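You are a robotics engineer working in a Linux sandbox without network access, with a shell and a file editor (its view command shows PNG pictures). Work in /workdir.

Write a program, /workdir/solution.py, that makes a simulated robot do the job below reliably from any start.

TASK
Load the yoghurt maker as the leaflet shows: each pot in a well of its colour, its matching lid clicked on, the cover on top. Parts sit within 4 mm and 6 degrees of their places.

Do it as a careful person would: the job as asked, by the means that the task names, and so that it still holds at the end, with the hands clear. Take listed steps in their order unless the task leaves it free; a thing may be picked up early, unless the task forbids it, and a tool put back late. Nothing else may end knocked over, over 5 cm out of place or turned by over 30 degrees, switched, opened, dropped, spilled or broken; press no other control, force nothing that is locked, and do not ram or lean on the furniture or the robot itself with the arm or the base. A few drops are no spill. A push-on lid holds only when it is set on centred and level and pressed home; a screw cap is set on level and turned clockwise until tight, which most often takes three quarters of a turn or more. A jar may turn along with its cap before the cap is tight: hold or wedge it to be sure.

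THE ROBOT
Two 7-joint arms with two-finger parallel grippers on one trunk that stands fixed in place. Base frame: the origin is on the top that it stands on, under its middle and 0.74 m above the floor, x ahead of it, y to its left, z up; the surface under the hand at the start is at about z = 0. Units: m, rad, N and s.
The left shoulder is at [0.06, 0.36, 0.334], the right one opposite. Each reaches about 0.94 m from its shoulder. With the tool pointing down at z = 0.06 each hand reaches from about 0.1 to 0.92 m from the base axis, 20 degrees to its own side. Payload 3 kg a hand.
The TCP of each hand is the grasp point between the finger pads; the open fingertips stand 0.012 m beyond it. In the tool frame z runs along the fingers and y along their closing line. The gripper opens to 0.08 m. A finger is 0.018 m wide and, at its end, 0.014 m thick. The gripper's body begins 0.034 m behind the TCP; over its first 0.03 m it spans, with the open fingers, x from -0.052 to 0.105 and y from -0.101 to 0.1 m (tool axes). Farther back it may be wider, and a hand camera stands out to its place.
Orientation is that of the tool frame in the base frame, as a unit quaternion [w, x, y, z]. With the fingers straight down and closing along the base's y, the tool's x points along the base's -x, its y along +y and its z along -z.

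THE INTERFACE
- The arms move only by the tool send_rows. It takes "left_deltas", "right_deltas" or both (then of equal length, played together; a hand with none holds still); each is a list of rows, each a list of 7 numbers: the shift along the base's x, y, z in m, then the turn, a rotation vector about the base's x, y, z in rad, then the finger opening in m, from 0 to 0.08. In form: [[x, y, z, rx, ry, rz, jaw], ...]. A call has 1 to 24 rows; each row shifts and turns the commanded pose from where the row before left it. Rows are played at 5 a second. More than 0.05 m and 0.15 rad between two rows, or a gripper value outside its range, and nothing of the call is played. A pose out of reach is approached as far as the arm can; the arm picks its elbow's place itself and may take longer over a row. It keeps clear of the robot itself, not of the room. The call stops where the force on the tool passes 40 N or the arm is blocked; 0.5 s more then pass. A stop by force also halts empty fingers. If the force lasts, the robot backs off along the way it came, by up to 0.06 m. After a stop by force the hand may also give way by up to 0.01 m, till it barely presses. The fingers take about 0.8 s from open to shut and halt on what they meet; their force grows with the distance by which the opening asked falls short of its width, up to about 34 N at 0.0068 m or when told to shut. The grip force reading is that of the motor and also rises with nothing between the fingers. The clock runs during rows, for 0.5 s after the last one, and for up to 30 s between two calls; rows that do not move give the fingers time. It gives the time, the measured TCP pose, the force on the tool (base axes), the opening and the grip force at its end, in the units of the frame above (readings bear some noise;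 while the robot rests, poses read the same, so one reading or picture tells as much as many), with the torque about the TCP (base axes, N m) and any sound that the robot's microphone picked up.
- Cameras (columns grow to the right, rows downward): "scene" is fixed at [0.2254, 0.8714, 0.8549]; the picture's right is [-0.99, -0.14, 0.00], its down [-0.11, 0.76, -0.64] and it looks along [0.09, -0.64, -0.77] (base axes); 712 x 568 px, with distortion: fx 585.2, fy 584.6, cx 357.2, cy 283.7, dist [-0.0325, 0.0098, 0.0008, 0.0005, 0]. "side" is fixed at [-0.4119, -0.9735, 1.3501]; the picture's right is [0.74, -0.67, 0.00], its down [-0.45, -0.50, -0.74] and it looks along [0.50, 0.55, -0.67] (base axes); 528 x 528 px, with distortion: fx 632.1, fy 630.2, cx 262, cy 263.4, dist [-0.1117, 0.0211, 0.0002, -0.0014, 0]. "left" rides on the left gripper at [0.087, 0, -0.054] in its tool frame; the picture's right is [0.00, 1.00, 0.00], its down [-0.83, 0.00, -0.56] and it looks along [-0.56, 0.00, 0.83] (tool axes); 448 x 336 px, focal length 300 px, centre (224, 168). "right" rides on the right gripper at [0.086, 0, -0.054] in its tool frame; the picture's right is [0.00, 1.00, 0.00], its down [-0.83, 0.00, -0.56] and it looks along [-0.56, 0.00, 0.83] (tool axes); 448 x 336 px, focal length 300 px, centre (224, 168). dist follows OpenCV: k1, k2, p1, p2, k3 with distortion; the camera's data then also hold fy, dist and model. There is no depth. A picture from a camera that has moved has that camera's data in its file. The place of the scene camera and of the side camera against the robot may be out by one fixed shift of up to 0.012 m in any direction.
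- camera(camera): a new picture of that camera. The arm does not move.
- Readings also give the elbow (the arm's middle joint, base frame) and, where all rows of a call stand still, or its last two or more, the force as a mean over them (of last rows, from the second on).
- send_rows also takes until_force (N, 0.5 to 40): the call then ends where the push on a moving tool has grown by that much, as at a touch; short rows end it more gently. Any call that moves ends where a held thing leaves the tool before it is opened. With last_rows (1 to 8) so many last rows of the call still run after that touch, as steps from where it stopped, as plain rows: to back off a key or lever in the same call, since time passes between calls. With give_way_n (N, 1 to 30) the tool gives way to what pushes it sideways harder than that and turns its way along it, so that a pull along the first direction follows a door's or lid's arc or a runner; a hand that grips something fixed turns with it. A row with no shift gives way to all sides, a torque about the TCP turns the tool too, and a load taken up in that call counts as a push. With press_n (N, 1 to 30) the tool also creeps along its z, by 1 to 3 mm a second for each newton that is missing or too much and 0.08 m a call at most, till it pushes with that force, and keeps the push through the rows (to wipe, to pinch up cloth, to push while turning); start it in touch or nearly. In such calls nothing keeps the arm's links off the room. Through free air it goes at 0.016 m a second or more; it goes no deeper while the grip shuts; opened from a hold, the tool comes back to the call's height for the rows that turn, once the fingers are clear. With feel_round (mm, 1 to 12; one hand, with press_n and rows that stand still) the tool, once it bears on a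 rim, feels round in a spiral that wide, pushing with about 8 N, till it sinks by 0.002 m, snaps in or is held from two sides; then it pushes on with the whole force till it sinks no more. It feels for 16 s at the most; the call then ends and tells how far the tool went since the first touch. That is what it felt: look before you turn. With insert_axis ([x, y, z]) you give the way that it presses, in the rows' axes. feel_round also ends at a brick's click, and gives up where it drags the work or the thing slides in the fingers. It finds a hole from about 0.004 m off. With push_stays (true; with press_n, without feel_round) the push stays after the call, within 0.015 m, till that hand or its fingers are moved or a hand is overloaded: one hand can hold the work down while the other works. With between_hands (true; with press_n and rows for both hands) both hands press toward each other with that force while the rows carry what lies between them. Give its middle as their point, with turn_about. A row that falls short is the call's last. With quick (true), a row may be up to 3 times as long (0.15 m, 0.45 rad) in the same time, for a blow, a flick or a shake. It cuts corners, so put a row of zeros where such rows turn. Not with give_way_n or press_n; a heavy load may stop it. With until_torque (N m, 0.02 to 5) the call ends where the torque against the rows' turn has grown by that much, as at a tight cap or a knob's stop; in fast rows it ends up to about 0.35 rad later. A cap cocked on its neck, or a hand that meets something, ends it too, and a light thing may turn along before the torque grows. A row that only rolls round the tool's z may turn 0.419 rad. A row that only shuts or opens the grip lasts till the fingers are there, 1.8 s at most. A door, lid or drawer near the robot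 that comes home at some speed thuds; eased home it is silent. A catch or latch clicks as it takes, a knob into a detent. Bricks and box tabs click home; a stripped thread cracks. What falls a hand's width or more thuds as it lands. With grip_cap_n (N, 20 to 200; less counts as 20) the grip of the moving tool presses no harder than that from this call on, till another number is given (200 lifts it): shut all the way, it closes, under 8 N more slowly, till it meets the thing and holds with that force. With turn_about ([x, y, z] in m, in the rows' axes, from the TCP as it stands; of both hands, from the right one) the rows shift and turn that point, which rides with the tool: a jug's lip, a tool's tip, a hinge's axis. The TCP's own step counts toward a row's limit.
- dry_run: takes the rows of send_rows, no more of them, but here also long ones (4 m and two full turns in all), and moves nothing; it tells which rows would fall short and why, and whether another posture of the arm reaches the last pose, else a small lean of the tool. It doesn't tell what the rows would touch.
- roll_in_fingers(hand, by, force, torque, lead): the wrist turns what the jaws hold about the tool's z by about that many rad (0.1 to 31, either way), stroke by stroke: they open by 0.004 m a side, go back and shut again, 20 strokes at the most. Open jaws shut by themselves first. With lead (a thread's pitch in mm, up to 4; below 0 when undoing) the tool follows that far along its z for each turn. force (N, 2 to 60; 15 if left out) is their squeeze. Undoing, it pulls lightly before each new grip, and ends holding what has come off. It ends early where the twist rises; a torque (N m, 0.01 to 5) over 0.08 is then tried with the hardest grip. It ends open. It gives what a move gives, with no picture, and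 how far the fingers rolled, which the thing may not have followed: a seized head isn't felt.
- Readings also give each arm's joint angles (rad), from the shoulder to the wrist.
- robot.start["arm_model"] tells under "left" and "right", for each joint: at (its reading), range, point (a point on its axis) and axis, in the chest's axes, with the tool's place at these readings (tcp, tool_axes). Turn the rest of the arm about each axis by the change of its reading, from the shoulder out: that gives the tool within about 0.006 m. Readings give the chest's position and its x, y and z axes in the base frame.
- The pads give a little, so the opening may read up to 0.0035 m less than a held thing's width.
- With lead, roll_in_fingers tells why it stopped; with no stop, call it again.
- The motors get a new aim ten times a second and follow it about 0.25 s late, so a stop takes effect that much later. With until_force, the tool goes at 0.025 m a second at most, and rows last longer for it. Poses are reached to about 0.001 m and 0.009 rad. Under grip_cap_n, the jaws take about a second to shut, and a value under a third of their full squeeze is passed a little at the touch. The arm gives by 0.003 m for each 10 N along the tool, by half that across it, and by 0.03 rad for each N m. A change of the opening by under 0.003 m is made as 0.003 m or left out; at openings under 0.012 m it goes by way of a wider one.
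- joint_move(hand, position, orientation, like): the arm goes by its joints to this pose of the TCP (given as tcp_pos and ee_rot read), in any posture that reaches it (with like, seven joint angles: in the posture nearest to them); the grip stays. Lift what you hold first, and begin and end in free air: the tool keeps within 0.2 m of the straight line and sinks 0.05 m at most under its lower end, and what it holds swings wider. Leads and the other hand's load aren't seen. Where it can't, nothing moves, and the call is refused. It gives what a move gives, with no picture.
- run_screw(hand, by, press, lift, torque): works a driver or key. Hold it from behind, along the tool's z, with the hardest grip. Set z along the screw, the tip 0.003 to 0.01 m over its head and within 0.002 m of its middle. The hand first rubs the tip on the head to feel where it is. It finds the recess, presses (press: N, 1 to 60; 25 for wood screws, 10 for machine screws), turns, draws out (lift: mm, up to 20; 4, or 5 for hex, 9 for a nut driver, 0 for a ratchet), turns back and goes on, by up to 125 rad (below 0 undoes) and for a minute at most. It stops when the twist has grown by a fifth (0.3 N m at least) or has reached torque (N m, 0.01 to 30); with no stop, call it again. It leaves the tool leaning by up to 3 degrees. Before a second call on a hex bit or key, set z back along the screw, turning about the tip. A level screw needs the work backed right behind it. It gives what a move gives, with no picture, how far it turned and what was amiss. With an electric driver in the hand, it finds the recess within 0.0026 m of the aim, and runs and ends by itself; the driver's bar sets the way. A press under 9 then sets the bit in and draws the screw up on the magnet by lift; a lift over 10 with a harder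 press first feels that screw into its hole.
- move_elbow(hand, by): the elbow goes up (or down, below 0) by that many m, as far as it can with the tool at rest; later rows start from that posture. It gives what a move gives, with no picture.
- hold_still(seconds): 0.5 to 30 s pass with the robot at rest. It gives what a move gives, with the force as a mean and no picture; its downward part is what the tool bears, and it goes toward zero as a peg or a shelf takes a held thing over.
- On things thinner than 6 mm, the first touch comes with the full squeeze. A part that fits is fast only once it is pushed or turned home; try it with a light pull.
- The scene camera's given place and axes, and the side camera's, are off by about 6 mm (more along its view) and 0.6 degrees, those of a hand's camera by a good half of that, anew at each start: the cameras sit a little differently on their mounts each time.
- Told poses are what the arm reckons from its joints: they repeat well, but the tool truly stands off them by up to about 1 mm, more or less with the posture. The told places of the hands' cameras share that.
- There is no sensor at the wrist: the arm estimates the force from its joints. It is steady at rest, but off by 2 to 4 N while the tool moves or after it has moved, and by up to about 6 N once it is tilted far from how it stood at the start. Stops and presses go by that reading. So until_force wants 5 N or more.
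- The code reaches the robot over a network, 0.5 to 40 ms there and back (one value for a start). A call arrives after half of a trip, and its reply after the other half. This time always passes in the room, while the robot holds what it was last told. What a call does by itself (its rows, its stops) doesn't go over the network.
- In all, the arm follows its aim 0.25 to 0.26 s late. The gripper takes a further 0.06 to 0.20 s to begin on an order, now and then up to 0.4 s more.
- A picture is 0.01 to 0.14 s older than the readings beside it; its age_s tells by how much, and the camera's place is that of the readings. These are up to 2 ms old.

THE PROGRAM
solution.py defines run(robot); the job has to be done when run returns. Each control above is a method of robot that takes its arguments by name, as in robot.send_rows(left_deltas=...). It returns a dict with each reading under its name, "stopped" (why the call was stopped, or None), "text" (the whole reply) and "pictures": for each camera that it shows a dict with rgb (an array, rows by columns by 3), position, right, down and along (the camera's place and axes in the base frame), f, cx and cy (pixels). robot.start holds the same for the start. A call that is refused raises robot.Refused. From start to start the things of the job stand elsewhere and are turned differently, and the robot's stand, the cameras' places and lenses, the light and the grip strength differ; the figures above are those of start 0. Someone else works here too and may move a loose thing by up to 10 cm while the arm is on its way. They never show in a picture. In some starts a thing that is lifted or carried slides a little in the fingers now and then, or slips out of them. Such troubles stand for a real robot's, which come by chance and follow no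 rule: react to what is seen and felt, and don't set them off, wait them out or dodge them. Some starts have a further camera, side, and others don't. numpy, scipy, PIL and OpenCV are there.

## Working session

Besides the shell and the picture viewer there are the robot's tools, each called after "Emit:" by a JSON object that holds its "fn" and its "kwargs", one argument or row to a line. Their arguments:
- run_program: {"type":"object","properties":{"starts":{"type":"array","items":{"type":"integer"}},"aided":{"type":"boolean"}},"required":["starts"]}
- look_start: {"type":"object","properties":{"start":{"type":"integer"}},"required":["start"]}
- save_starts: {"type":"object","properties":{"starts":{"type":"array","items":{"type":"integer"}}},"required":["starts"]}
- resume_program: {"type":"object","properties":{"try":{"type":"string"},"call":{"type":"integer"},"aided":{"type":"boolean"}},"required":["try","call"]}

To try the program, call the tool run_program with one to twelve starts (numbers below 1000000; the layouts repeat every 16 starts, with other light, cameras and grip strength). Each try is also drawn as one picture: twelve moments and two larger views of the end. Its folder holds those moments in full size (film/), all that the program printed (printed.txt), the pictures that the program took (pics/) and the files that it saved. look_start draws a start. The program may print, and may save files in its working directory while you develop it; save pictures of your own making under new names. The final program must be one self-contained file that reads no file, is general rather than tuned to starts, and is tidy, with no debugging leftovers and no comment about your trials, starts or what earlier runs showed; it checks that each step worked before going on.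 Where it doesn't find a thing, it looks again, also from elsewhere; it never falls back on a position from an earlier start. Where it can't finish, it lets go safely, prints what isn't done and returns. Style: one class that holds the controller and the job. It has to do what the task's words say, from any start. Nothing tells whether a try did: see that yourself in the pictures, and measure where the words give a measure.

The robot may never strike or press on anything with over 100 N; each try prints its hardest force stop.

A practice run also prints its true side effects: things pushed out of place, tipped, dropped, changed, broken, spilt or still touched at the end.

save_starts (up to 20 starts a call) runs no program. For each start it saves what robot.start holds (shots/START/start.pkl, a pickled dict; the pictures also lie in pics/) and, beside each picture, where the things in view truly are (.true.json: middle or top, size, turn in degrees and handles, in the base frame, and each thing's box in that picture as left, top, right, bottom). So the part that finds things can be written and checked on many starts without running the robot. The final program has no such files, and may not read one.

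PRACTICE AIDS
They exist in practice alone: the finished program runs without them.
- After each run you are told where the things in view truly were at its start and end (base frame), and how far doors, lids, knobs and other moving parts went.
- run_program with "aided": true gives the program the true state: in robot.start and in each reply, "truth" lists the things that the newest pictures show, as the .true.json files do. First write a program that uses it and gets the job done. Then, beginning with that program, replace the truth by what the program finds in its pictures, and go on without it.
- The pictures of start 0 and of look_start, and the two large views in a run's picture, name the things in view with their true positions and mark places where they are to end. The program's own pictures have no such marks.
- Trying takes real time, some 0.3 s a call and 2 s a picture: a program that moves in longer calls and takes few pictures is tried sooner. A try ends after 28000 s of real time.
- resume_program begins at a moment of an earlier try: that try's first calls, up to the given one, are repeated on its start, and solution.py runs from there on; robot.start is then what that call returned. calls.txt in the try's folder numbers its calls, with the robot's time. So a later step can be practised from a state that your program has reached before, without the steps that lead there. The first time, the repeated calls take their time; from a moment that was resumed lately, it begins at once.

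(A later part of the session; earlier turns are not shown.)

```bash
cd /workdir; cat src/a_head.py
```

```text
"""Load the yoghurt maker in the leaflet's order: pots, lids, cover.

Things are found with the hand cameras by fitting their known shapes to the pictures. Grasps and
paths are chosen on a sphere model of the robot. Each step is checked by sight, touch or sound.
"""
from copy import copy
from itertools import islice, product
from types import SimpleNamespace as Record

import cv2
import numpy as np
from scipy.spatial.transform import Rotation

# Raised where a step did not work out and has to be tried again.
Setback = RuntimeError

HANDS = ("left", "right")
COLOURS = ("red", "yellow", "blue")
AHEAD, LEFT, UP = np.eye(3)

# The leaflet's steps in their order, and how often each is attempted.
STEPS = [Record(kind=kind, colour=colour, well=2 * pair + side, name=f"{which} {colour} {kind}")
         for kind in ("pot", "lid") for pair, colour in enumerate(COLOURS)
         for side, which in enumerate(("first", "second"))] + [Record(kind="cover", colour=None, well=0, name="cover")]
ATTEMPTS = 8

# Sizes of the things (m). A thing's place is the middle of its underside. Posts are the arms' bases.
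RADIUS = {"pot": 0.026, "lid": 0.028, "post": 0.09}
HEIGHT = {"pot": 0.066, "lid": 0.012, "post": 0.4, "cover": 0.058, "maker": 0.044, "leaflet": 0.265}
HALF = {"cover": (0.123, 0.085), "maker": (0.130, 0.092), "leaflet": (0.210, 0.0965)}
DECK, RIM_WIDTH, WELL_RING = 0.036, 0.005, (0.0271, 0.0319)
WELLS = np.array([(x, y, DECK) for x in (-0.076, 0, 0.076) for y in (-0.038, 0.038)])
SEAT = {"pot": 0.014, "lid": 0.071, "cover": DECK}
COVER_BOX = (0.1218, 0.0838, 0.0555)
LEAFLET_FACE, LEAFLET_LEAN = (0.21, 0.151), 1.06

# Round shapes as (radius, height) pairs.
POT_PROFILE = ((0.023, 0.0), (0.0261, 0.0034), (0.0261, 0.0556), (0.0245, 0.0642), (0.023, 0.066))
POT_BAND = ((0.0263, 0.0278), (0.0263, 0.0531))
LID_PROFILE = ((0.0278, 0.0), (0.028, 0.0112))
KNOB_PROFILE = ((0.014, 0.0558), (0.014, 0.077), (0.012, 0.08))

# The grips: the tool's leans against the thing's axis (degrees), its roll, and the finger openings to take,
# while holding, to let go and to ask for. Pots are thin and crack in a full grip, so the force is capped.
LEANS = (0, -10, 10, -20, 20, -26, -30, -33, 30, -40, 40, 46, -48, 50, 56, 63, -75, 75, -90, 90, -105, 105)
GRIPS = {"pot": Record(leans=LEANS, roll=0, take=0.072, hold=0.0495, leave=0.062, ask=0.044, force=20),
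         "ends": Record(leans=(-90, 90), roll=np.pi / 2, take=0.08, hold=0.0645, leave=0.08, ask=0.059, force=20),
         "lid": Record(leans=LEANS, roll=0, take=0.074, hold=0.055, leave=0.066, ask=0.044, force=20),
         "cover": Record(leans=(0, -10, 10), roll=0, take=0.06, hold=0.028, leave=0.045, ask=0.0, force=200)}

# The greatest lean with which a thing is put in its place, and with which it can be stood on the table.
PLACING_LEAN, STANDING_LEAN = 0.4, 1.15

# Heights: of the hand over a grasp, of a load over its seat, and of a load over the table and other things.
HOVER = {"pot": 0.065, "lid": 0.09, "cover": 0.09}
POISE = {"pot": 0.038, "lid": 0.025, "cover": 0.06}
CARRY_FLOOR, CARRY_GAP = 0.032, 0.012

# How far a load may have slid along and about the tool's axes. Of the cover, only the knob is in sight.
IN_HAND_SLACK = {"pot": (0.004, 0.001, 0.004, 0.02, 0.06, 0), "lid": (0.004, 0.001, 0.004, 0.02, 0.06, 0),
                 "cover": (0.002, 0.001, 0.004, 0, 0, 0)}

# The robot: its pedestals, the mast between them as spheres (x, y, z, radius), and how far ahead it works.
PEDESTAL_RADIUS, PEDESTAL_TOP, BODY_GAP, FRONT_LIMIT = 0.100, 0.152, 0.007, 0.76
MAST = np.array([[0, 0, 0.02, 0.053], [0, 0, 0.04, 0.053], [-0.05, 0, 0.1, 0.035], [0, 0, 0.09, 0.033]]
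                + [[0.016 - 0.24 * z, 0, z, 0.024] for z in np.arange(0.125, 0.9, 0.03)])

# In the tool frame: the hand camera, a fingertip's corner, and a finger's pad and link as (outward, along) corners.
CAMERA_PLACE, CAMERA_AXIS = np.array([0.087, 0, -0.054]), np.array([-0.56, 0, 0.83])
FINGERTIP = (0.009, 0, 0.012)
FINGER = (((0.0005, 0.013), (0.016, 0.013), (0.016, -0.012), (0.0005, -0.012)),
          ((0.006, -0.004), (0.02, 0.003), (0.045, -0.036), (0.012, -0.036)))

# Where each hand looks in a survey of its half of the table: x, outward y, and the tool's tilt.
LOOKOUTS = ((0.26, 0.62, 0.6), (0.33, 0.32, 0.77), (0.52, 0.4, 0.17), (0.52, 0.08, 0.17), (0.22, 0.1, 0.45))

# What differs across an edge, as weights on red, green and blue; "any" takes every change of colour.
CHANNELS = {"red": (1, -0.7, -0.3), "yellow": (0.5, 0.5, -1), "blue": (-0.8, -0.2, 1),
            "bright": (0.33, 0.33, 0.33), "any": (0, 0, 0)}
EDGE_STRENGTH, SIGHT_RANGE = 0.35, 0.75


# ---------------------------------------------------------------- geometry

def dot(a, b):
    return (a * b).sum(-1)


def norm(v):
    return np.linalg.norm(v, axis=-1)


def unit(v):
    return v / np.maximum(norm(v), 1e-12)[..., None]


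def level(v):
    return v * [1, 1, 0]


def bearing(v):
    return np.arctan2(v[1], v[0])


def turned(matrices, vectors):
    return np.einsum("...ij,...j->...i", matrices, vectors)


def wrap(angle, period=2 * np.pi):
    return (angle + period / 2) % period - period / 2


def ramp(value, low, high):
    return np.clip((value - low) / (high - low), 0, 1)


def shortfall(value, wanted):
    return np.maximum(1 - value / wanted, 0) ** 2


def spin(axis, angle):
    """Rotation matrices about one axis, one for each angle."""
    angle = np.asarray(angle, float)[..., None, None]
    k = np.cross(np.eye(3), axis)
    return np.eye(3) + np.sin(angle) * k + (1 - np.cos(angle)) * (k @ k)


def rotation(vector):
    return Rotation.from_rotvec(vector).as_matrix()


def rotvec(matrix):
    return Rotation.from_matrix(matrix).as_rotvec()


def leaning(yaw, tilt):
    return spin(UP, yaw) @ spin(LEFT, tilt)


def tool_down(yaw, tilt=0.0):
    """Tool axes with a level closing line. A positive tilt raises the camera's side."""
    return leaning(yaw, tilt) @ np.diag([-1.0, 1.0, -1.0])


def grid(*axes):
    return [a.ravel() for a in np.meshgrid(*axes, indexing="ij")]


def sweep(step, stop=360):
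    return np.radians(np.arange(0, stop, step))


def circle(count):
    angle = sweep(360 / count)
    return np.stack([np.cos(angle), np.sin(angle), np.zeros(count)], -1)


def rectangle(half_length, half_width, height=0.0, count=1):
    """Points round a level rectangle, so many on each side."""
    corners = np.array([[x * half_length, y * half_width, height] for x, y in ((1, 1), (-1, 1), (-1, -1), (1, -1))])
    return np.linspace(corners, np.roll(corners, -1, 0), count, endpoint=False).reshape(-1, 3)


def least_gap(a, radii_a, b, radii_b, pairs=True):
    """Least gap between two sets of spheres, for each entry of a batch."""
    a, b = a.astype(np.float32), b.astype(np.float32)
    square = dot(a, a)[..., None] + dot(b, b)[..., None, :] - 2 * a @ np.swapaxes(b, -1, -2)
    reach = np.where(pairs, radii_a[:, None] + radii_b, -1).astype(np.float32)
    return (np.sqrt(np.maximum(square, 0)) - reach).min((-1, -2))


# ---------------------------------------------------------------- things

def make_thing(kind, place, colour=None, frame=np.eye(3)):
    """A thing with its pose; the frame's columns are its length, its width and its own upward axis."""
    return Record(kind=kind, colour=colour, place=np.array(place, float), frame=np.array(frame))


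def placed(thing, points):
    return thing.place + np.asarray(points) @ thing.frame.T


def middle_of(thing):
    return placed(thing, HEIGHT[thing.kind] / 2 * UP)


def incline(thing):
    return np.arccos(np.clip(thing.frame[2, 2], -1, 1))


def rest_offset(kind, frame):
    """From the spot that a thing in this attitude rests on to its place."""
    upright = abs(frame[2, 2])
    height = HEIGHT[kind] / 2 * upright + RADIUS.get(kind, 0) * np.sqrt(max(1 - upright ** 2, 0))
    return height * UP - HEIGHT[kind] / 2 * frame[:, 2]


def resting(thing, spot, frame):
    return make_thing(thing.kind, spot + rest_offset(thing.kind, frame), thing.colour, frame)


def settle(thing, leeway=1):
    """Makes a thing that nearly stands or lies on the table do so exactly; returns whether it does."""
    if incline(thing) < 0.7:
        frame = spin(UP, bearing(thing.frame[:, 0]))
    else:
        frame = leaning(bearing(thing.frame[:, 2]), np.pi / 2)
    exact = resting(thing, level(middle_of(thing)), frame)
    if max(abs(incline(exact) - incline(thing)) / 0.15, norm(middle_of(exact) - middle_of(thing)) / 0.005) > leeway:
        return False
    thing.place, thing.frame = exact.place, exact.frame
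    return True


def turning(thing, goal):
    """The tipping, as a rotation vector, and then the turns about the vertical that give the goal's attitude."""
    tipping = unit(np.cross(thing.frame[:, 2], UP)) * (incline(thing) - incline(goal))
    frame = rotation(tipping) @ thing.frame
    if thing.kind == "cover":
        return tipping, wrap(bearing(goal.frame[:, 0]) - bearing(frame[:, 0]) + sweep(180))
    if incline(goal) > 1:
        return tipping, wrap(np.array([bearing(goal.frame[:, 2]) - bearing(frame[:, 2])]))
    return tipping, wrap(sweep(7.5))


def on_maker(maker, thing):
    """Turns a thing from the maker's frame into the base frame."""
    return make_thing(thing.kind, placed(maker, thing.place), thing.colour, maker.frame)


def on_leaflet(points):
    """Turns points of the leaflet's face, taken from its middle, into the leaflet's frame."""
    return (points + LEAFLET_FACE[1] * LEFT) @ spin(AHEAD, LEAFLET_LEAN).T + [0, -HALF["leaflet"][1], 0.003]


def distance_to(thing, points):
    """Distance of points from a thing's solid; zero inside it."""
    def prism(aside, top):
        return np.hypot(np.maximum(aside, 0), np.maximum(np.maximum(local[..., 2] - top, -local[..., 2]), 0))

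    local = (points - thing.place) @ thing.frame
    if thing.kind in RADIUS:
        return prism(norm(local[..., :2]) - RADIUS[thing.kind], HEIGHT[thing.kind])
    beyond = abs(local[..., :2]) - HALF[thing.kind]
    aside = norm(np.maximum(beyond, 0))
    box = prism(aside, HEIGHT[thing.kind])
    if thing.kind == "cover":
        return np.minimum(box, prism(norm(local[..., :2]) - KNOB_PROFILE[0][0], KNOB_PROFILE[-1][1]))
    if thing.kind == "maker":
        return np.minimum(prism(aside, DECK), np.hypot(box, np.maximum(-beyond.max(-1) - RIM_WIDTH, 0)))
    face = spin(AHEAD, LEAFLET_LEAN)[:, 2]
    return np.maximum(box, (local + HALF["leaflet"][1] * LEFT) @ face - 0.004)


def thing_spheres(thing):
    """Spheres (x, y, z, radius) that stand in for a carried thing."""
    if thing.kind == "cover":
        centres, radius = np.stack(grid(np.linspace(-0.11, 0.11, 9), [-0.072, 0, 0.072], [0.016, 0.042]), -1), 0.016
    else:
        radius = min(HEIGHT[thing.kind] / 2, 0.01)
        levels = np.unique([radius, HEIGHT[thing.kind] / 2, HEIGHT[thing.kind] - radius])
        centres = np.vstack([circle(10) * (RADIUS[thing.kind] - radius) + z * UP for z in levels])
    return np.column_stack([placed(thing, centres), np.full(len(centres), radius)])


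def grip_point(thing, tools):
    """Where the TCP goes to take a thing. On a lid, a leaning finger's lowest corner stays just off the table."""
    local = thing.frame.T @ tools
    lean = -level(local[..., 2])
    if thing.kind == "lid":
        return placed(thing, 0.016 * lean + (0.003 + abs(local[..., 2, :]) @ FINGERTIP)[..., None] * UP)
    if thing.kind == "cover":
        return placed(thing, 0.003 * lean + 0.073 * UP)
    height = np.where(-local[..., 2, 2:] > np.cos(STANDING_LEAN), 0.051, 0.033)
    return placed(thing, (0.01 if incline(thing) < 0.15 else 0.003) * lean + height * UP)


# ---------------------------------------------------------------- the robot's model

def hand_spheres(opening):
    """The gripper with its camera as spheres (x, y, z, radius) in the tool frame."""
    spheres = [(0, y, -0.058, 0.024) for y in np.linspace(-0.077, 0.077, 9)]
    spheres += [(0, y, -0.08, 0.031) for y in np.linspace(-0.072, 0.072, 5)]
    spheres += [(-0.034, 0, -0.058, 0.024), (0.052, 0, -0.08, 0.015), (0.077, 0, -0.073, 0.014)]
    spheres += [(0, 0, -0.16, 0.047), (0, 0, -0.12, 0.047), (0, -0.06, -0.12, 0.032), (0, 0.06, -0.12, 0.032)]
    for side in (-1, 1):
        for x in (-1, 1):
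            spheres += [(x * 0.01, side * 0.089, -0.046, 0.012)]
            spheres += [(x * 0.004, side * (opening / 2 + 0.007), z, 0.0075) for z in (0.005, -0.004)]
        spheres += [(0.101, side * 0.007, -0.069, 0.01), (0.091, side * 0.007, -0.057, 0.01)]
        spheres += [(0, side * (opening / 2 + out), z, 0.012) for out, z in ((0.012, -0.014), (0.016, -0.027))]
    return np.array(spheres)


def rest_posture(outward):
    """A raised posture of either arm, turned outward by this angle."""
    return np.array([-outward, -0.6, 0.0, 1.8, 0.0, 1.9, 0.0])


def arm_model(start, hand):
    """Joint axes and link spheres of one arm in the base frame, at its start posture."""
    told = start["arm_model"][hand]
    chest, origin = np.array(start["chest axes"]).T, np.array(start["chest position"])
    points, axes = np.array(told["point"]) @ chest.T + origin, unit(np.array(told["axis"]) @ chest.T)
    tcp, tool = chest @ told["tcp"] + origin, rotation(rotvec(chest @ np.array(told["tool_axes"]).T))
    shoulder, elbow, wrist = points[1], points[3], points[4]
    foot, side, z = level(shoulder), np.sign(axes[0, 2]), tool[:, 2]
    upper, fore = unit(points[2] - shoulder), axes[4] * np.sign(axes[4] @ (wrist - elbow))
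    a2, a4, a6 = side * axes[1], side * axes[3], side * axes[5]
    knuckle = points[6] + z * (z @ (wrist - points[6]))
    links = [
        [(foot + [-0.07, 0, 0.03], 0.075)],
        [(foot + 0.165 * UP, 0.064), (foot + 0.205 * UP, 0.064), (shoulder - 0.07 * UP - 0.03 * a2, 0.066),
         (shoulder - 0.07 * a2, 0.066)],
        [(shoulder + 0.07 * a2, 0.066), (shoulder, 0.06), (shoulder + 0.07 * upper + 0.03 * a2, 0.064),
         (shoulder + 0.13 * upper, 0.058), (shoulder + 0.18 * upper, 0.058)],
        [(shoulder + 0.23 * upper, 0.058), ((shoulder + 0.23 * upper + elbow + 0.06 * a4) / 2, 0.058),
         (elbow + 0.06 * a4, 0.057)],
        [(elbow - 0.06 * a4, 0.057), (elbow, 0.055), (wrist - 0.33 * fore - 0.02 * a4, 0.058),
         (wrist - 0.28 * fore, 0.058)],
        [(wrist - 0.23 * fore, 0.058), (wrist - 0.175 * fore + 0.04 * a6, 0.045),
         (wrist - 0.12 * fore + 0.075 * a6, 0.036), (wrist - 0.06 * fore + 0.08 * a6, 0.036)],
        [(wrist + 0.075 * a6, 0.062), (wrist - 0.018 * a6, 0.058), ((wrist + knuckle) / 2, 0.05),
         (knuckle, 0.052), (knuckle - 0.035 * z, 0.05)],
    ]
    return Record(points=points, axes=axes, at=np.array(told["at"]), limits=np.array(told["range"]),
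                  tcp=tcp, tool=tool, foot=foot, side=side,
                  link=np.array([k for k, link in enumerate(links) for _ in link]),
                  centres=np.array([centre for link in links for centre, _ in link]),
                  radii=np.array([radius for link in links for _, radius in link]))


def forward(arm, postures):
    """Link spheres' centres, TCP and tool axes for each posture."""
    postures = np.atleast_2d(postures)
    turns, shifts = [np.tile(np.eye(3), (len(postures), 1, 1))], [np.zeros((len(postures), 3))]
    for point, axis, change in zip(arm.points, arm.axes, (postures - arm.at).T):
        step = spin(axis, change)
        shifts.append(shifts[-1] + turned(turns[-1], point - step @ point))
        turns.append(turns[-1] @ step)
    centres = np.stack([turns[k] @ centre + shifts[k] for k, centre in zip(arm.link, arm.centres)], 1)
    return centres, turns[-1] @ arm.tcp + shifts[-1], turns[-1] @ arm.tool


def angle_about(axis, source, target):
    return np.arctan2(dot(np.cross(source, target), axis), dot(source, target) - dot(source, axis) * dot(target, axis))


def two_turns(outer, inner, source, target, branch):
    """Angles about two square axes that carry source onto target, and whether they exist."""
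    a, b = dot(target, outer), dot(source, inner)
    rest = dot(source, source) - a * a - b * b
    between = (a[:, None] * outer + b[:, None] * inner
               + (branch * np.sqrt(np.maximum(rest, 0)))[:, None] * np.cross(outer, inner))
    return angle_about(outer, between, target), angle_about(inner, source, between), rest > 0


def joint_room(arm, postures):
    return np.minimum(postures - arm.limits[:, 0], arm.limits[:, 1] - postures).min(-1)


def inverse(arm, places, tools, samples=40):
    """All postures for the given poses, with the last joint sampled. Returns pose indices and postures."""
    shoulder, elbow, wrist, flange = arm.points[[1, 3, 4, 6]]
    axes = arm.axes
    index, last, wrist_branch, shoulder_branch = grid(
        np.arange(len(places)), np.linspace(*(arm.limits[6] + [0.1, -0.1]), samples), [-1, 1], [-1, 1])
    whole, undo_last = tools[index] @ arm.tool.T, spin(axes[6], arm.at[6] - last)
    seen = turned(np.swapaxes(whole, 1, 2), shoulder - places[index]) + arm.tcp - flange
    seen = turned(np.swapaxes(undo_last, 1, 2), seen) + flange - wrist
    upper, fore = shoulder - elbow, wrist - elbow
    cosine = (upper @ upper + fore @ fore - dot(seen, seen)) / (2 * norm(upper) * norm(fore))
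    d4 = np.arccos(unit(upper) @ unit(fore)) - np.arccos(np.clip(cosine, -1, 1))
    d5, d6, solved = two_turns(axes[4], axes[5], seen, spin(axes[3], -d4) @ upper - fore, wrist_branch)
    rest = whole @ undo_last @ spin(axes[5], -d6) @ spin(axes[4], -d5) @ spin(axes[3], -d4)
    d1, d2, _ = two_turns(axes[0], axes[1], np.tile(axes[2], (len(index), 1)), rest @ axes[2], shoulder_branch)
    d3 = angle_about(axes[2], axes[1], spin(axes[1], -d2) @ spin(axes[0], -d1) @ rest @ axes[1])
    middle = arm.limits.mean(1)
    postures = middle + wrap(arm.at + np.stack([d1, d2, d3, d4, d5, d6, last - arm.at[6]], 1) - middle)
    valid = solved & (abs(cosine) < 1) & (joint_room(arm, postures) > 0.06)
    return index[valid], postures[valid]
```

```bash
cd /workdir; cat src/b_vision.py
```

```text
# ---------------------------------------------------------------- pictures

def project(view, points):
    local = (points - view.eye) @ view.axes.T
    return view.centre + view.focal * local[..., :2] / np.maximum(local[..., 2:], 1e-3)


def pick(image, pixels):
    """The nearest pixels' values; what lies outside the picture takes the border's."""
    column = np.clip(pixels[..., 0] + 0.5, 0, image.shape[1] - 1).astype(np.intp)
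    return image[np.clip(pixels[..., 1] + 0.5, 0, image.shape[0] - 1).astype(np.intp), column]


def in_picture(view, points):
    return pick(view.free, project(view, points)) > 0


def aim(view):
    """Sets a view's pose from the told one and the camera's calibrated mount."""
    mount, picture = view.camera.mount, view.picture
    told = rotation(rotvec(np.array([picture["right"], picture["down"], picture["along"]])))
    view.eye, view.axes = picture["position"] + mount[:3] @ told, rotation(-mount[3:]) @ told


def make_view(picture, camera, place, tool, opening):
    """A hand camera's picture with its pose and the part of it that the fingers leave free."""
    view = Record(picture=picture, camera=camera, focal=picture["f"], maps=None,
                  centre=np.array([picture["cx"], picture["cy"]]) - 0.5,
                  rgb=cv2.GaussianBlur(picture["rgb"].astype(np.float32), (0, 0), 0.7))
    aim(view)
    view.free = np.zeros(view.rgb.shape[:2], np.uint8)
    view.free[3:-3, 3:-3] = 1
    for side in (-1, 1):
        for part in FINGER:
            corners = np.array([(x, side * (opening / 2 + y), z) for x in (-0.011, 0.011) for y, z in part])
            hull = cv2.convexHull(project(view, place + corners @ tool.T).round().astype(np.int32))
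            cv2.fillConvexPoly(view.free, hull, 0)
    return view


def balance(camera, views):
    """Learns what white and the table look like to a camera from its views of the table."""
    pixels = np.vstack([view.rgb[::2, ::2].reshape(-1, 3) for view in views])
    pixels = pixels[pixels.max(1) < 245]
    white = np.median(pixels[pixels.min(1) >= np.percentile(pixels.min(1), 95)], 0)
    spots = np.stack(grid(np.arange(0.15, 0.5, 0.005), np.arange(-0.5, 0.5, 0.005), [0]), 1)
    table = np.vstack([pick(view.rgb, project(view, spots[in_picture(view, spots)])) for view in views])
    camera.white = white / white.mean()
    camera.table = np.median(table, 0) / camera.white


def tints(rgb):
    """Red against green and blue against green, as logarithms."""
    logarithm = np.log(rgb + 3)
    return logarithm[..., 0] - logarithm[..., 1], logarithm[..., 2] - logarithm[..., 1]


def class_maps(view):
    """How much each pixel looks like each colour, like a pale or a bright thing, or like the table."""
    rgb = cv2.GaussianBlur(view.rgb, (0, 0), 0.7) / view.camera.white
    (red, blue), (table_red, table_blue) = tints(rgb), tints(view.camera.table)
    light = cv2.blur(rgb.mean(2), (3, 3)) / view.camera.table.mean()
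    maps = {"red": ramp(red, 0.25, 0.5) * ramp(blue, -0.45, -0.25), "yellow": ramp(-blue, 0.35, 0.6),
            "blue": ramp(blue - red, 0.2, 0.4),
            "no table": ramp(np.hypot(red - table_red, blue - table_blue), 0.04, 0.11)}
    maps["plain"] = 1 - np.max([maps[colour] for colour in COLOURS], 0)
    maps["pale"] = maps["plain"] * maps["no table"]
    maps["bright"] = maps["pale"] * ramp(light, 0.95, 1.3)
    maps["ground"] = 1 - maps["no table"] * ramp(light, 0.6, 0.9)
    maps["spot"] = maps["plain"] * ramp(light / cv2.blur(light, (61, 61)), 1.1, 1.35)
    maps["no spot"] = 1 - maps["spot"]
    for name in (*COLOURS, "no table"):
        maps["near " + name] = cv2.dilate(maps[name], np.ones((5, 5)))
    return maps


def hidden(view, points, things):
    """Which points lie behind one of these things."""
    steps = np.arange(0.008, 0.3, 0.008)[:, None]
    rays, behind = points[:, None] + unit(view.eye - points)[:, None] * steps, np.zeros(len(points), bool)
    if len(points):
        middle, spread = rays.mean(0), norm(points - points.mean(0)).max() + 0.01
        for thing in things:
            if distance_to(thing, middle).min() < spread:
                behind |= distance_to(thing, rays).min(1) < (1e-6 if thing.kind == "maker" else 0.002)
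    return behind


# ---------------------------------------------------------------- searching a picture

def marks_of(kind, colour):
    """Groups of points on and around a thing, with their normals and the class that they should show."""
    around = circle(12)
    disc = np.vstack([[0, 0, 0], around, 0.5 * around[::2]])
    if kind == "lid":
        return [(0.023 * disc + 0.009 * UP, None, colour), (0.038 * around + 0.006 * UP, None, "plain")]
    if kind == "pot":
        band = np.vstack([0.026 * around + z * UP for z in (0.033, 0.04, 0.048)])
        body = np.vstack([0.026 * around + z * UP for z in (0.008, 0.018, 0.06)] + [0.018 * disc + 0.066 * UP])
        normals = np.vstack([around, around, around, np.tile(UP, (len(disc), 1))])
        return [(band, normals[:len(band)], "near " + colour), (body, normals, "pale")]
    if kind == "maker":
        return [((pair + 0.0295 * circle(8)).reshape(-1, 3), None, "near " + name)
                for pair, name in zip(WELLS.reshape(3, 2, 1, 3), COLOURS)]
    if kind == "cover":
        return [(0.009 * disc + 0.078 * UP, None, "spot"), (0.04 * around + 0.068 * UP, None, "no spot"),
                (rectangle(0.11, 0.072, 0.03, 5), None, "pale"), (rectangle(0.145, 0.107, 0.03, 5), None, "ground")]
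    half, slope = LEAFLET_FACE
    foot = np.stack(grid(np.linspace(-0.95, 0.95, 12) * half, [-slope], [0]), 1)
    sides = np.stack(grid([-half, half], np.linspace(-0.95, -0.5, 4) * slope, [0]), 1)
    return [(on_leaflet(foot * [1, 0.9, 1]), None, "bright"), (on_leaflet(foot) - 0.012 * LEFT, None, "ground"),
            (on_leaflet(sides * [0.94, 1, 1]), None, "bright"), (on_leaflet(sides * [1.06, 1, 1]), None, "ground")]


def match(view, groups, places, frame):
    """How well the marks of a thing in this attitude fit a view, at each of these places."""
    if view.maps is None:
        view.maps = class_maps(view)
    pixels = project(view, places + frame @ groups[0][0].mean(0))
    scores = 1.0 * (pick(view.free, pixels) * pick(view.maps["near no table"], pixels) > 0.5)
    for points, normals, name in groups:
        left = np.flatnonzero(scores > 0.3)
        pixels = project(view, places[left, None] + points @ frame.T)
        weights, needed = pick(view.free, pixels), 0.4 * len(points)
        if normals is not None:
            weights = weights * ramp(unit(view.eye - places[left]) @ frame @ normals.T, 0.1, 0.4)
            needed *= 0.4
        scores[left] *= dot(weights, pick(view.maps[name], pixels)) / np.maximum(weights.sum(1), needed)
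    return scores * (scores > 0.3)


def search(views, kind, colour, spots, frames):
    """Yields distinct poses, resting on these spots in these attitudes, in which a thing fits the views; best first."""
    groups, found, things = marks_of(kind, colour), [], []
    for frame in frames:
        places = spots + rest_offset(kind, frame)
        scores = sum(match(view, groups, places, frame) for view in views)
        found += [(scores[index], places[index], frame) for index in np.argsort(-scores)[:300] if scores[index]]
    for score, place, frame in sorted(found, key=lambda entry: -entry[0]):
        thing = make_thing(kind, place, colour, frame)
        thing.score = score
        if all(norm(middle_of(thing) - middle_of(other)) > 0.025 for other in things):
            things.append(thing)
            yield thing


# ---------------------------------------------------------------- fitting a thing to edges

def lathed(profile):
    return np.vstack([radius * circle(48) + height * UP for radius, height in profile])


def silhouette(view, thing, corners, channel, count=120):
    """The outline of a convex part of a thing. The channel is higher inside it."""
    pixels = project(view, placed(thing, corners))
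    hull = cv2.convexHull(pixels.astype(np.float32), clockwise=True, returnPoints=False)[:, 0]
    hull = np.append(hull, hull[0])
    along = np.append(0, np.cumsum(norm(np.diff(pixels[hull], axis=0))))
    index = np.interp(np.linspace(0, along[-1], count, endpoint=False), along, np.arange(len(hull)))
    tangents = np.diff(corners[hull], axis=0)[index.astype(int)]
    points = corners[hull[index.astype(int)]] + (index % 1)[:, None] * tangents
    return placed(thing, points), tangents @ thing.frame.T, channel


def ring(view, thing, radius, height, channel, sense=1, on_side=False, offset=0.0):
    """A circle on a thing's top or side, as far as it faces the camera. The channel is higher on its left."""
    outward = circle(96 if on_side else 48)
    points = placed(thing, offset + radius * outward + height * UP)
    facing = dot((outward if on_side else UP) @ thing.frame.T, unit(view.eye - points)) > 0.12
    return points[facing], sense * np.cross(UP, outward)[facing] @ thing.frame.T, channel


def contours(view, thing):
    """The edges that a thing should show in a view, as points, tangents and what differs across them."""
    if thing.kind == "maker":
        return [ring(view, thing, radius, 0.0, COLOURS[well // 2], sense, offset=WELLS[well])
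                for well in range(6) for radius, sense in zip(WELL_RING, (-1, 1))]
    if thing.kind == "pot":
        return [silhouette(view, thing, lathed(POT_PROFILE), "any"), ring(view, thing, *POT_PROFILE[-1], "any"),
                ring(view, thing, *POT_BAND[0], thing.colour, 1, on_side=True),
                ring(view, thing, *POT_BAND[1], thing.colour, -1, on_side=True)]
    if thing.kind == "lid":
        return [silhouette(view, thing, lathed(LID_PROFILE), thing.colour)]
    if thing.kind == "cover":
        box = np.vstack([rectangle(*COVER_BOX[:2]), rectangle(*COVER_BOX)])
        return [silhouette(view, thing, lathed(KNOB_PROFILE), "any", 60), silhouette(view, thing, box, "any")]
    return [silhouette(view, thing, on_leaflet(rectangle(*LEAFLET_FACE)), "bright")]


def find_edges(view, thing, others, reach):
    """Looks this far across a thing's visible contours for the edges that belong to them."""
    parts = contours(view, thing)
    points, tangents = np.vstack([part[0] for part in parts]), np.vstack([part[1] for part in parts])
    channels = np.array([CHANNELS[part[2]] for part in parts for _ in part[0]]).reshape(-1, 3)
    seen = in_picture(view, points) & (norm(points - view.eye) < SIGHT_RANGE)
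    seen[seen] = ~hidden(view, points[seen], others)
    points, channels, pixels = points[seen], channels[seen], project(view, points[seen])
    normals = unit(project(view, points + 1e-4 * unit(tangents[seen])) - pixels)[:, ::-1] * [-1, 1]
    if not seen.any():
        return Record(points=points, normals=normals, pixels=pixels, found=np.zeros(0, bool), sight=0.0)
    reach = max(reach * view.focal / norm(points - view.eye).mean(), 2.0)
    steps = np.arange(-reach - 0.75, reach + 0.8, 0.25)
    lines = (pixels[:, None] + steps[:, None] * normals[:, None]).astype(np.float32)
    profiles = cv2.remap(view.rgb, lines, None, cv2.INTER_CUBIC, borderMode=cv2.BORDER_REPLICATE) / view.camera.white
    drops = profiles[:, :-6] - profiles[:, 6:]
    strength = np.where(channels.any(1)[:, None], dot(drops, channels[:, None]), norm(drops) / 2)
    strength /= np.sqrt(np.median(profiles.mean(2), 1) + 10)[:, None]
    peak = (strength[:, 1:-1] >= strength[:, :-2]) & (strength[:, 1:-1] > strength[:, 2:])
    strength, steps = strength[:, 1:-1] * peak, steps[4:-4]
    best = np.argmax(strength * np.exp(-(steps / reach) ** 2), 1)
    return Record(points=points, normals=normals, pixels=pixels + steps[best, None] * normals,
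                  found=strength[np.arange(len(best)), best] > EDGE_STRENGTH, sight=seen.mean())


def refine(thing, views, slack, others=(), reach=0.008, mount_slack=np.zeros(6)):
    """Fits a thing's pose, and with mount_slack the camera's mount, to the edges in the views.

    The slack tells how far the thing may be off along and about each axis: six numbers, or six columns.
    Returns the share of its visible contours that the pictures bear out, and how much of it is visible.
    """
    basis = np.zeros((12, 12))
    basis[:6, :6], basis[6:, 6:] = np.diag(slack) if np.ndim(slack) == 1 else slack, np.diag(mount_slack)
    total = np.zeros(12)
    for span in np.geomspace(reach, 0.001, 6):
        edges = [find_edges(view, thing, others, span) for view in views]
        if not any(edge.sight for edge in edges):
            return 0.0, 0.0
        pivot, slopes, misses, scales = middle_of(thing), [], [], []
        for view, edge in zip(views, edges):
            local = (edge.points - view.eye) @ view.axes.T
            zoom = view.focal / local[:, 2]
            slope = zoom[:, None] * np.column_stack([edge.normals, -dot(edge.normals, local[:, :2]) / local[:, 2]])
            across = slope @ view.axes
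            slopes.append(np.hstack([across, np.cross(edge.points - pivot, across), -slope, np.cross(slope, local)]))
            misses.append(np.where(edge.found, dot(edge.normals, edge.pixels - project(view, edge.points)), 1e3))
            scales.append(np.maximum(0.3 * span * zoom, 0.6))
        slopes, misses, scales = np.vstack(slopes) @ basis, np.concatenate(misses), np.concatenate(scales)
        step = np.zeros(12)
        for widen in (3, 2, 1.4, 1, 1, 1):
            weights = 0.1 / (1 + ((misses - slopes @ step) / (widen * scales)) ** 2) ** 2 / scales ** 2
            step = np.linalg.solve(slopes.T * weights @ slopes + np.eye(12), slopes.T * weights @ misses - total)
        total, change = total + step, basis @ step
        thing.place = pivot + change[:3] + rotation(change[3:6]) @ (thing.place - pivot)
        thing.frame = rotation(change[3:6]) @ thing.frame
        views[0].camera.mount += change[6:]
        for view in views:
            aim(view)
    return np.mean(abs(misses - slopes @ step) < 2 * scales), sum(edge.sight for edge in edges)


def slack_of(thing):
    """How a thing may be off where it is believed to be: along the table, or every way if it is not on it."""
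    if thing.kind in ("maker", "leaflet"):
        return [0.005, 0.005, 0.0007, 0, 0, 0.04]
    if settle(copy(thing)):
        return [0.005, 0.005, 0.0003, 0, 0, 0.1]
    return [0.004, 0.004, 0.004] + ([0.02, 0.02, 0.05] if thing.kind == "cover" else [0.15, 0.15, 0.15])
```

```bash
cd /workdir; cat src/c_motion.py
```

```text
class YoghurtJob:
    """The controller and the job."""

    def __init__(self, robot):
        self.robot = robot
        self.now = dict(robot.start)
        self.heard = ""
        self.random = np.random.default_rng(0)
        self.arms = {hand: arm_model(robot.start, hand) for hand in HANDS}
        self.cameras = {hand: Record(mount=np.zeros(6), white=None, table=None, calibrated=False) for hand in HANDS}
        self.jaw = {hand: 0.08 for hand in HANDS}
        self.load = {hand: None for hand in HANDS}
        fixed_cameras = [[*picture["position"], 0.05] for name, picture in robot.start["pictures"].items()
                         if name not in HANDS]
        columns = [np.column_stack([arm.centres[:3], arm.radii[:3]]) for arm in self.arms.values()]
        self.fixtures = np.vstack([MAST, *fixed_cameras, *columns])
        self.surveyed = False
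        self.maker = self.leaflet = None
        self.loose = []         # pots, lids and the cover while they are not in their places
        self.fitted = {}        # what is in its place, by kind and well, in the maker's frame
        self.tried = []         # the grasps tried in the present step
        self.alarms = 0         # how often a look before a grasp has missed something in the present step
        self.focus = None       # where a hand last worked

    # ------------------------------------------------------------ readings and plain moves

    def call(self, control, **arguments):
        reply = getattr(self.robot, control)(**arguments)
        self.now.update(reply)
        self.heard += str(reply.get("heard") or "")
        return reply

    def pose(self, hand):
        w, x, y, z = self.now[hand + "_ee_rot"]
        return np.array(self.now[hand + "_tcp_pos"]), Rotation.from_quat([x, y, z, w]).as_matrix()

    def posture(self, hand):
        return np.array(self.now[hand + "_joint angles"])

    def rows_through(self, hand, poses, step, turn_step=0.13):
        rows = []
        place, tool = self.pose(hand)
        for next_place, next_tool in poses:
            shift, turn = next_place - place, rotvec(next_tool @ tool.T)
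            count = max(1, int(np.ceil(max(norm(shift) / step, norm(turn) / turn_step))))
            rows += [[*map(float, shift / count), *map(float, turn / count), self.jaw[hand]]] * count
            place, tool = next_place, next_tool
        return rows

    def play(self, hand, rows, **options):
        """Plays rows; returns why they were stopped, or None."""
        for first in range(0, len(rows), 24):
            stopped = self.call("send_rows", **{hand + "_deltas": rows[first:first + 24]}, **options)["stopped"]
            if stopped:
                return stopped
        return None

    def still(self, hand, count):
        return [[0.0] * 6 + [self.jaw[hand]]] * count

    def in_reach(self, hand, poses):
        rows = self.rows_through(hand, poses, np.inf, np.inf)
        return "fall short" not in self.robot.dry_run(**{hand + "_deltas": rows})["text"]

    def glide(self, hand, poses, step=0.04, within=0.004):
        """Straight moves through free air, ending at rest on the last pose."""
        for _ in range(3):
            if self.play(hand, self.rows_through(hand, poses, step) + self.still(hand, 2)):
                raise Setback("a move was stopped")
            poses = poses[-1:]
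            if norm(self.pose(hand)[0] - poses[0][0]) < within:
                return
        if norm(self.pose(hand)[0] - poses[0][0]) > 0.005:
            raise Setback("a move fell short")

    def lower(self, hand, place, tool, step=0.005, force=8):
        """A straight move that ends at a touch; returns whether it did."""
        return bool(self.play(hand, self.rows_through(hand, [(place, tool)], step), until_force=force))

    def rise(self, hand, height):
        """Goes straight up to this height of the TCP, as far as the arm can."""
        place, tool = self.pose(hand)
        for _ in range(2):
            if self.pose(hand)[0][2] < height - 0.003:
                self.play(hand, self.rows_through(hand, [(np.array([*place[:2], height]), tool)], 0.03)
                          + self.still(hand, 1))

    def set_jaw(self, hand, opening, force=200):
        self.jaw[hand] = float(opening)
        self.play(hand, self.still(hand, 1), grip_cap_n=force)

    # ------------------------------------------------------------ clearance

    def obstacles(self, skip=None):
        """The known things that are not in a hand, without the one in the place of skip."""
        contents = [on_maker(self.maker, thing) for thing in self.fitted.values() if self.maker]
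        return [thing for thing in [self.maker, self.leaflet, *self.loose, *contents]
                if thing and not (skip and thing.kind == skip.kind and norm(thing.place - skip.place) < 0.01)]

    def room_gap(self, centres, radii, skip=None, table=True):
        """Least gap between spheres and the room, for each entry of a batch."""
        gap = FRONT_LIMIT - centres[..., 0]
        if not self.surveyed:
            gap = np.minimum(gap, centres[..., 2] - HEIGHT["leaflet"])
        if table:
            gap = np.minimum(gap, centres[..., 2])
        for thing in self.obstacles(skip):
            gap = np.minimum(gap, distance_to(thing, centres))
        return (gap - radii).min(-1)

    def stand_gap(self, centres, radii):
        """Least gap between spheres and the robot's fixed parts, for each entry of a batch."""
        aside = np.minimum(*[norm((centres - arm.foot)[..., :2]) for arm in self.arms.values()]) - PEDESTAL_RADIUS
        pedestals = np.hypot(np.maximum(aside, 0), np.maximum(centres[..., 2] - PEDESTAL_TOP, 0)) - radii
        return np.minimum(pedestals.min(-1), least_gap(centres, radii, self.fixtures[:, :3], self.fixtures[:, 3]))

    def tool_spheres(self, hand, opening=None):
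        spheres = hand_spheres(self.now[hand + "_gripper_width"] if opening is None else opening)
        load = self.load[hand]
        return spheres if load is None else np.vstack([spheres, load.spheres])

    def tool_gaps(self, places, tools, spheres, skip=None):
        """Gaps of a gripper at these poses to the room and to the robot's fixed parts."""
        centres = places[:, None] + spheres[:, :3] @ np.swapaxes(tools, 1, 2)
        fingertips = np.where(spheres[:, 2] > -0.02, 0.02, 0)
        heights = centres[..., 2] - spheres[:, 3]
        above_table = np.where(heights > -0.001, heights + fingertips, heights).min(1)
        room = np.minimum(self.room_gap(centres, spheres[:, 3], skip, table=False), above_table)
        return room, self.stand_gap(centres, spheres[:, 3])

    def arm_spheres(self, hand, postures, spheres):
        arm = self.arms[hand]
        centres, places, tools = forward(arm, postures)
        centres = np.concatenate([centres, places[:, None] + spheres[:, :3] @ np.swapaxes(tools, 1, 2)], 1)
        return centres, np.append(arm.radii, spheres[:, 3]), np.append(arm.link, 7 + (spheres[:, 2] > -0.1))

    def arm_gaps(self, hand, postures, spheres, skip=None, other_posture=None):
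        """Gaps of a whole arm in these postures to the room and to the robot."""
        other = HANDS[1 - HANDS.index(hand)]
        centres, radii, link = self.arm_spheres(hand, postures, spheres)
        moving, outer, inner = link > 2, link > 4, link < 6
        links = moving & (link < 8)
        room = np.minimum(self.room_gap(centres[:, link == 8], radii[link == 8], skip, table=False),
                          self.room_gap(centres[:, links], radii[links] + 0.01))
        own = least_gap(centres[:, outer], radii[outer], centres[:, inner], radii[inner],
                        link[outer, None] - link[inner] >= 3)
        posture = self.posture(other) if other_posture is None else other_posture
        others, other_radii, _ = self.arm_spheres(other, posture, self.tool_spheres(other))
        near = least_gap(centres[:, moving], radii[moving], others[0], other_radii)
        return room, np.min([own, near, self.stand_gap(centres[:, moving], radii[moving])], 0)

    # ------------------------------------------------------------ moves by the joints

    def joint_routes(self, hand, goal):
        """Yields lists of postures that lead clear of everything to the goal."""
        arm, start, spheres = self.arms[hand], self.posture(hand), self.tool_spheres(hand)
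        ample = np.array([0.035, 0.025, 0.16])

        def margins(postures):
            room, body = self.arm_gaps(hand, postures, spheres)
            return np.stack([room, body, forward(arm, postures)[1][:, 2]], 1)

        ends = margins(np.array([start, goal]))

        def is_clear(route):
            for first, second in zip(route, route[1:]):
                postures = np.linspace(first, second, int(abs(second - first).max() / 0.05) + 2)
                away = abs(postures[:, None] - np.array([start, goal])).max(2)
                wanted = np.minimum(ample, (ends - 0.004 + 0.03 * away[..., None]).min(1))
                if (margins(postures[::4]) < wanted[::4]).any() or (margins(postures) < wanted).any():
                    return False
            return True

        if is_clear([start, goal]):
            yield [goal]
        rest = rest_posture(0.0)
        for attempt in range(400):
            spread = 0.15 + attempt / 500
            vias = []
            for share in [0.5] if attempt % 2 == 0 else [0.1, 0.9]:
                via = start + share * (goal - start)
                via += self.random.uniform(0, spread) * (rest - via) * [0, 1, 1, 1, 1, 1, 0]
                via += self.random.normal(0, 0.6 * spread, 7)
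                vias.append(np.clip(via, arm.limits[:, 0] + 0.15, arm.limits[:, 1] - 0.15))
            if (margins(np.array(vias)) > ample).all() and is_clear([start, *vias, goal]):
                yield [*vias, goal]

    def joint_step(self, hand, posture):
        """One joint move; returns whether the robot took it."""
        _, places, tools = forward(self.arms[hand], posture)
        x, y, z, w = Rotation.from_matrix(tools[0]).as_quat().tolist()
        try:
            reply = self.call("joint_move", hand=hand, position=places[0].tolist(), orientation=[w, x, y, z],
                              like=posture.tolist())
        except self.robot.Refused:
            return False
        if reply["stopped"]:
            raise Setback("a joint move was stopped")
        return True

    def swing(self, hand, goal):
        """Goes to a posture in short joint moves along a clear route; returns whether there was one."""
        if abs(goal - self.posture(hand)).max() < 0.02:
            return True
        for attempt in range(4):
            routes = list(islice(self.joint_routes(hand, goal), 2 if attempt else 1))
            if not routes:
                break
            corners = [self.posture(hand)] + routes[-1]
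            steps = [posture for first, second in zip(corners, corners[1:])
                     for posture in np.linspace(first, second, int(abs(second - first).max() / 0.9) + 2)[1:]]
            if all(self.joint_step(hand, posture) for posture in steps):
                return True
        return False

    def pose_costs(self, places, tools, spheres, skip=None):
        """How awkward these poses are for the gripper alone; infinite where it does not fit."""
        room, body = self.tool_gaps(places, tools, spheres, skip)
        cost = 3 * np.arccos(np.clip(-tools[:, 2, 2], -1, 1)) + 5 * shortfall(room, 0.02) + 5 * shortfall(body, 0.03)
        return np.where((room > 0.002) & (body > BODY_GAP), cost, np.inf)

    def rate_postures(self, hand, places, tools, spheres, skip=None, costs=None):
        """Workable postures for these poses, best first, as (pose index, posture, cost)."""
        arm = self.arms[hand]
        if costs is None:
            costs = self.pose_costs(places, tools, spheres, skip)
        order = np.argsort(costs)[:np.isfinite(costs).sum()]
        rated = []
        for first in range(0, len(order), 100):
            batch = order[first:first + 100]
            if len(rated) > 200 and costs[batch[0]] > rated[0][2]:
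                break
            index, postures = inverse(arm, places[batch], tools[batch])
            ease = (costs[batch[index]] + 4 * shortfall(joint_room(arm, postures), 0.35)
                    + 2.0 * (abs(postures[:, 4]) > 1.6) + abs(postures) @ [0.15, 0, 0.35, 0, 0.35, 0, 0.15])
            best = np.argsort(ease)
            best = np.append(best[:200], best[200::max(len(best) // 200, 1)])
            if len(best):
                room, body = self.arm_gaps(hand, postures[best], spheres, skip, rest_posture(0.4))
                cost = ease[best] + 3 * shortfall(room, 0.02) + 5 * shortfall(body, 0.04)
                valid = (room > 0.002) & (body > BODY_GAP)
                rated += zip(batch[index[best]][valid], postures[best][valid], cost[valid])
                rated.sort(key=lambda entry: entry[2])
        return rated

    def make_way(self, hand, postures):
        """Rests the other arm clear of these postures of the working one; returns whether it could."""
        other, spheres = HANDS[1 - HANDS.index(hand)], self.tool_spheres(hand)
        rests = [rest_posture(outward) for outward in (1.0, 0.4, 1.6, 0.0, 2.2)]
        rests.sort(key=lambda rest: abs(rest - self.posture(other)).max() > 0.1)
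        gaps = np.array([self.arm_gaps(hand, np.array(postures), spheres, None, rest)[1].min() for rest in rests])
        rest = rests[np.argmax(gaps >= min(gaps.max(), 0.08) - 0.002)]
        return abs(rest - self.posture(other)).max() < 0.1 or self.swing(other, rest)

    # ------------------------------------------------------------ looking

    def take_view(self, hand):
        self.play(hand, self.still(hand, 1))
        picture = self.robot.camera(camera=hand)["pictures"][hand]
        return make_view(picture, self.cameras[hand], *self.pose(hand), self.now[hand + "_gripper_width"])

    def look_at(self, hand, target, yaw, tilt, distance):
        """A list with one view of a place from about this direction; empty if the arm can't get there."""
        turns, tips = grid(np.radians([0, -20, 20, -45, 45]), np.radians([0, -12, 12]))
        tools, spheres = tool_down(yaw + turns, tilt + tips), self.tool_spheres(hand)
        places = target - tools @ (CAMERA_PLACE + distance * CAMERA_AXIS)
        costs = self.pose_costs(places, tools, spheres) + 5 * abs(turns) + 12 * abs(tips)
        rated = self.rate_postures(hand, places, tools, spheres, costs=costs)
        if not rated:
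            return []
        posture = min(rated, key=lambda entry: entry[2] + 0.2 * abs(entry[1] - self.posture(hand)).max())[1]
        return [self.take_view(hand)] if self.make_way(hand, [posture]) and self.swing(hand, posture) else []

    def look_round(self, hand, target, distance):
        """Views of a place from three sides."""
        yaw = bearing(target - self.arms[hand].foot)
        return [view for turn, tilt in ((-1.3, 0.0), (0.0, 0.5), (1.3, 0.0))
                for view in self.look_at(hand, target, yaw + turn, tilt, distance)]

    def nearest_hand(self, place):
        return min(HANDS, key=lambda hand: norm(place - self.arms[hand].foot))

    def fit(self, thing, views, slack=None, reach=0.008):
        """A copy of a thing fitted to the views, with the share of it borne out and how much of it is visible."""
        blockers = self.obstacles(thing) + [self.held(hand) for hand in HANDS if self.load[hand]]
        blockers = [other for other in blockers if other.kind != "cover" or thing.kind != "maker"]
        blockers += [make_thing("post", arm.foot) for arm in self.arms.values()]
        fitted, slack = copy(thing), slack_of(thing) if slack is None else slack
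        if thing.kind == "maker":
            fitted.place = level(thing.place)
        fitted.share, fitted.sight = refine(fitted, views, slack, blockers, reach)
        return fitted

    def confirm(self, thing, views, least_sight=0.55):
        """Refits a thing where it is believed to be. Returns whether it is there, or None if the views can't tell."""
        fitted = self.fit(thing, views)
        if fitted.sight < least_sight:
            return None
        if fitted.share < (0.42 if thing.kind == "maker" else 0.62):
            return False
        if thing.kind != "maker":
            settle(fitted)
        thing.place, thing.frame = fitted.place, fitted.frame
        return True

    def forget(self, thing):
        self.loose = [other for other in self.loose if other is not thing]

    def table_spots(self, step=0.005):
        return np.stack(grid(np.arange(-0.15, FRONT_LIMIT, step), np.arange(-0.9, 0.9, step), [0]), 1)

    def find_large(self, kind, views, yaws, spots, least_share):
        """The maker, the leaflet or the cover, as the views bear it out best; or None.

        Each view judges a guess by itself, since the cameras need not be calibrated yet.
        """
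        guesses = [guess for view in views for guess in islice(search([view], kind, None, spots, spin(UP, yaws)), 5)]
        found = []
        for guess in sorted(guesses, key=lambda guess: -guess.score)[:12]:
            thing = self.fit(guess, views, reach=0.012)
            fits = [self.fit(thing, [view], reach=0.01) for view in views]
            thing.share = sum(fit.share * fit.sight for fit in fits) / max(sum(fit.sight for fit in fits), 0.5)
            found += [thing] if thing.share > least_share else []
        return max(found, key=lambda thing: thing.share + 0.4 * thing.score, default=None)

    def find_maker_and_leaflet(self, views):
        spots = self.table_spots()
        self.maker = self.maker or self.find_large("maker", views, sweep(6), spots[spots[:, 0] > 0.1], 0.68)
        self.leaflet = self.leaflet or self.find_large("leaflet", views, sweep(4, 100) - 2.45,
                                                       spots[spots[:, 0] > 0.3], 0.6)

    def find_cover(self, views):
        spots = self.table_spots()
        for thing in self.obstacles():
            spots = spots[distance_to(thing, spots) > 0.06]
        cover = self.find_large("cover", views, sweep(10, 180), spots, 0.6)
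        self.loose += [cover] if cover else []

    def is_new(self, thing):
        """Whether a thing in this pose overlaps none that is known."""
        spheres = thing_spheres(thing)
        solids = [other for other in self.obstacles() if other is not self.maker or thing.place[2] < 0.008]
        return all((distance_to(other, spheres[:, :3]) > 0.001).all() for other in solids)

    def find_standing(self, views):
        """Adds the pots and lids that stand on the table and were not known."""
        spots = self.table_spots()
        guesses = [(guess, view) for view, kind, colour in product(views, ("lid", "pot"), COLOURS)
                   for guess in islice(search([view], kind, colour, spots, [np.eye(3)]), 5)]
        for guess, view in sorted(guesses, key=lambda entry: -entry[0].score):
            for some in ([view], views):
                if self.is_new(guess):
                    thing = self.fit(guess, some)
                    if thing.share > 0.8 and thing.share * thing.sight > 0.72 and settle(thing) and self.is_new(thing):
                        self.loose.append(thing)

    def find_fallen(self, kind, colour, views):
        """Adds a pot or lid that lies, leans, or has come to rest on the maker."""
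        frames = [np.eye(3), *leaning(*grid(sweep(30), [0.45, 0.9, 1.25])), *leaning(sweep(15), np.pi / 2)]
        spots = self.table_spots(0.007)
        spots = spots[np.any([in_picture(view, spots) for view in views], 0)]
        if self.maker:
            above = spots[distance_to(self.maker, spots) < 0.02]
            heights = (SEAT["pot"], 0.025, DECK, 0.048, 0.06, 0.071, 0.083)
            spots = np.vstack([spots[distance_to(self.maker, spots) > 0]] + [above + z * UP for z in heights])
        for thing in self.obstacles(self.maker):
            spots = spots[distance_to(thing, spots + 0.012 * UP) > 0]
        fits = []
        for guess in islice(search(views, kind, colour, spots, frames), 12):
            slack = [0.01, 0.01, 0.01, 0.3, 0.3, 0.3]
            thing = self.fit(self.fit(guess, views, slack, 0.012), views, slack, 0.004)
            settled = copy(thing)
            if settle(settled, 2):
                settled = self.fit(settled, views)
                thing = settled if settled.share > thing.share - 0.08 else thing
            fits += [thing] if thing.share > 0.72 and thing.share * thing.sight > 1.0 and self.is_new(thing) else []
        self.loose += sorted(fits, key=lambda thing: -thing.share)[:1]

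    def missing(self):
        """The kinds and colours of the things that are not accounted for."""
        wanted = [("maker", None)] + [(step.kind, step.colour) for step in STEPS]
        for thing in [self.maker, *self.loose, *self.fitted.values(), *self.load.values()]:
            if thing and (thing.kind, thing.colour) in wanted:
                wanted.remove((thing.kind, thing.colour))
        return wanted

    def take_stock(self, views, seen=None):
        """Brings what is known of the table up to date with these views."""
        if self.maker and self.confirm(self.maker, views) is False:
            self.maker = None
        self.loose = [thing for thing in self.loose if thing is seen or self.confirm(thing, views) is not False]
        if len(views) > 1:
            self.find_maker_and_leaflet(views)
            if ("cover", None) in self.missing():
                self.find_cover(views)
        self.find_standing(views)

    def find_strays(self, views):
        for kind, colour in self.missing():
            if colour and len(views) > 1:
                self.find_fallen(kind, colour, views)

    def calibrate(self, hand):
        """Finds how a camera sits on its hand, from views of the maker."""
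        camera, views = self.cameras[hand], self.look_round(hand, self.maker.place, 0.29)
        maker = copy(self.maker)
        for reach in (0.01, 0.003):
            share, sight = refine(maker, views, [0.01, 0.01, 0.0005, 0, 0, 0.05], self.obstacles(self.maker), reach,
                                  [0.004] * 3 + [0.007] * 3)
        camera.calibrated = share > 0.75 and sight > 1.1
        if camera.calibrated:
            self.maker = maker
        else:
            camera.mount[:] = 0

    def look_over(self, turn, shift):
        """Views of the whole table, with the lookouts turned and shifted outward by so much."""
        views = []
        for hand, side in zip(HANDS, (1, -1)):
            own = [view for x, y, tilt in LOOKOUTS
                   for view in self.look_at(hand, np.array([x, side * (y + shift), 0]), side * turn, tilt, 0.53)]
            if own and self.cameras[hand].table is None:
                balance(self.cameras[hand], own)
            views += own
        return views

    def survey(self):
        """Looks over the table, from other places in each round, until everything is accounted for."""
        for change in (0, 1, -1):
            views = self.look_over(*change * self.random.uniform([0.3, -0.16], [0.7, -0.06]))
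            uncalibrated = [hand for hand in HANDS if not self.cameras[hand].calibrated]
            if uncalibrated:
                self.find_maker_and_leaflet(views)
                self.surveyed = self.surveyed or self.leaflet is not None or change < 0
                if not (self.maker and self.surveyed):
                    continue
                for hand in uncalibrated:
                    self.calibrate(hand)
                for view in views:
                    aim(view)
            self.take_stock(views)
            if change or self.focus is not None:
                self.find_strays(views)
            if not self.missing() and all(camera.calibrated for camera in self.cameras.values()):
                return
```

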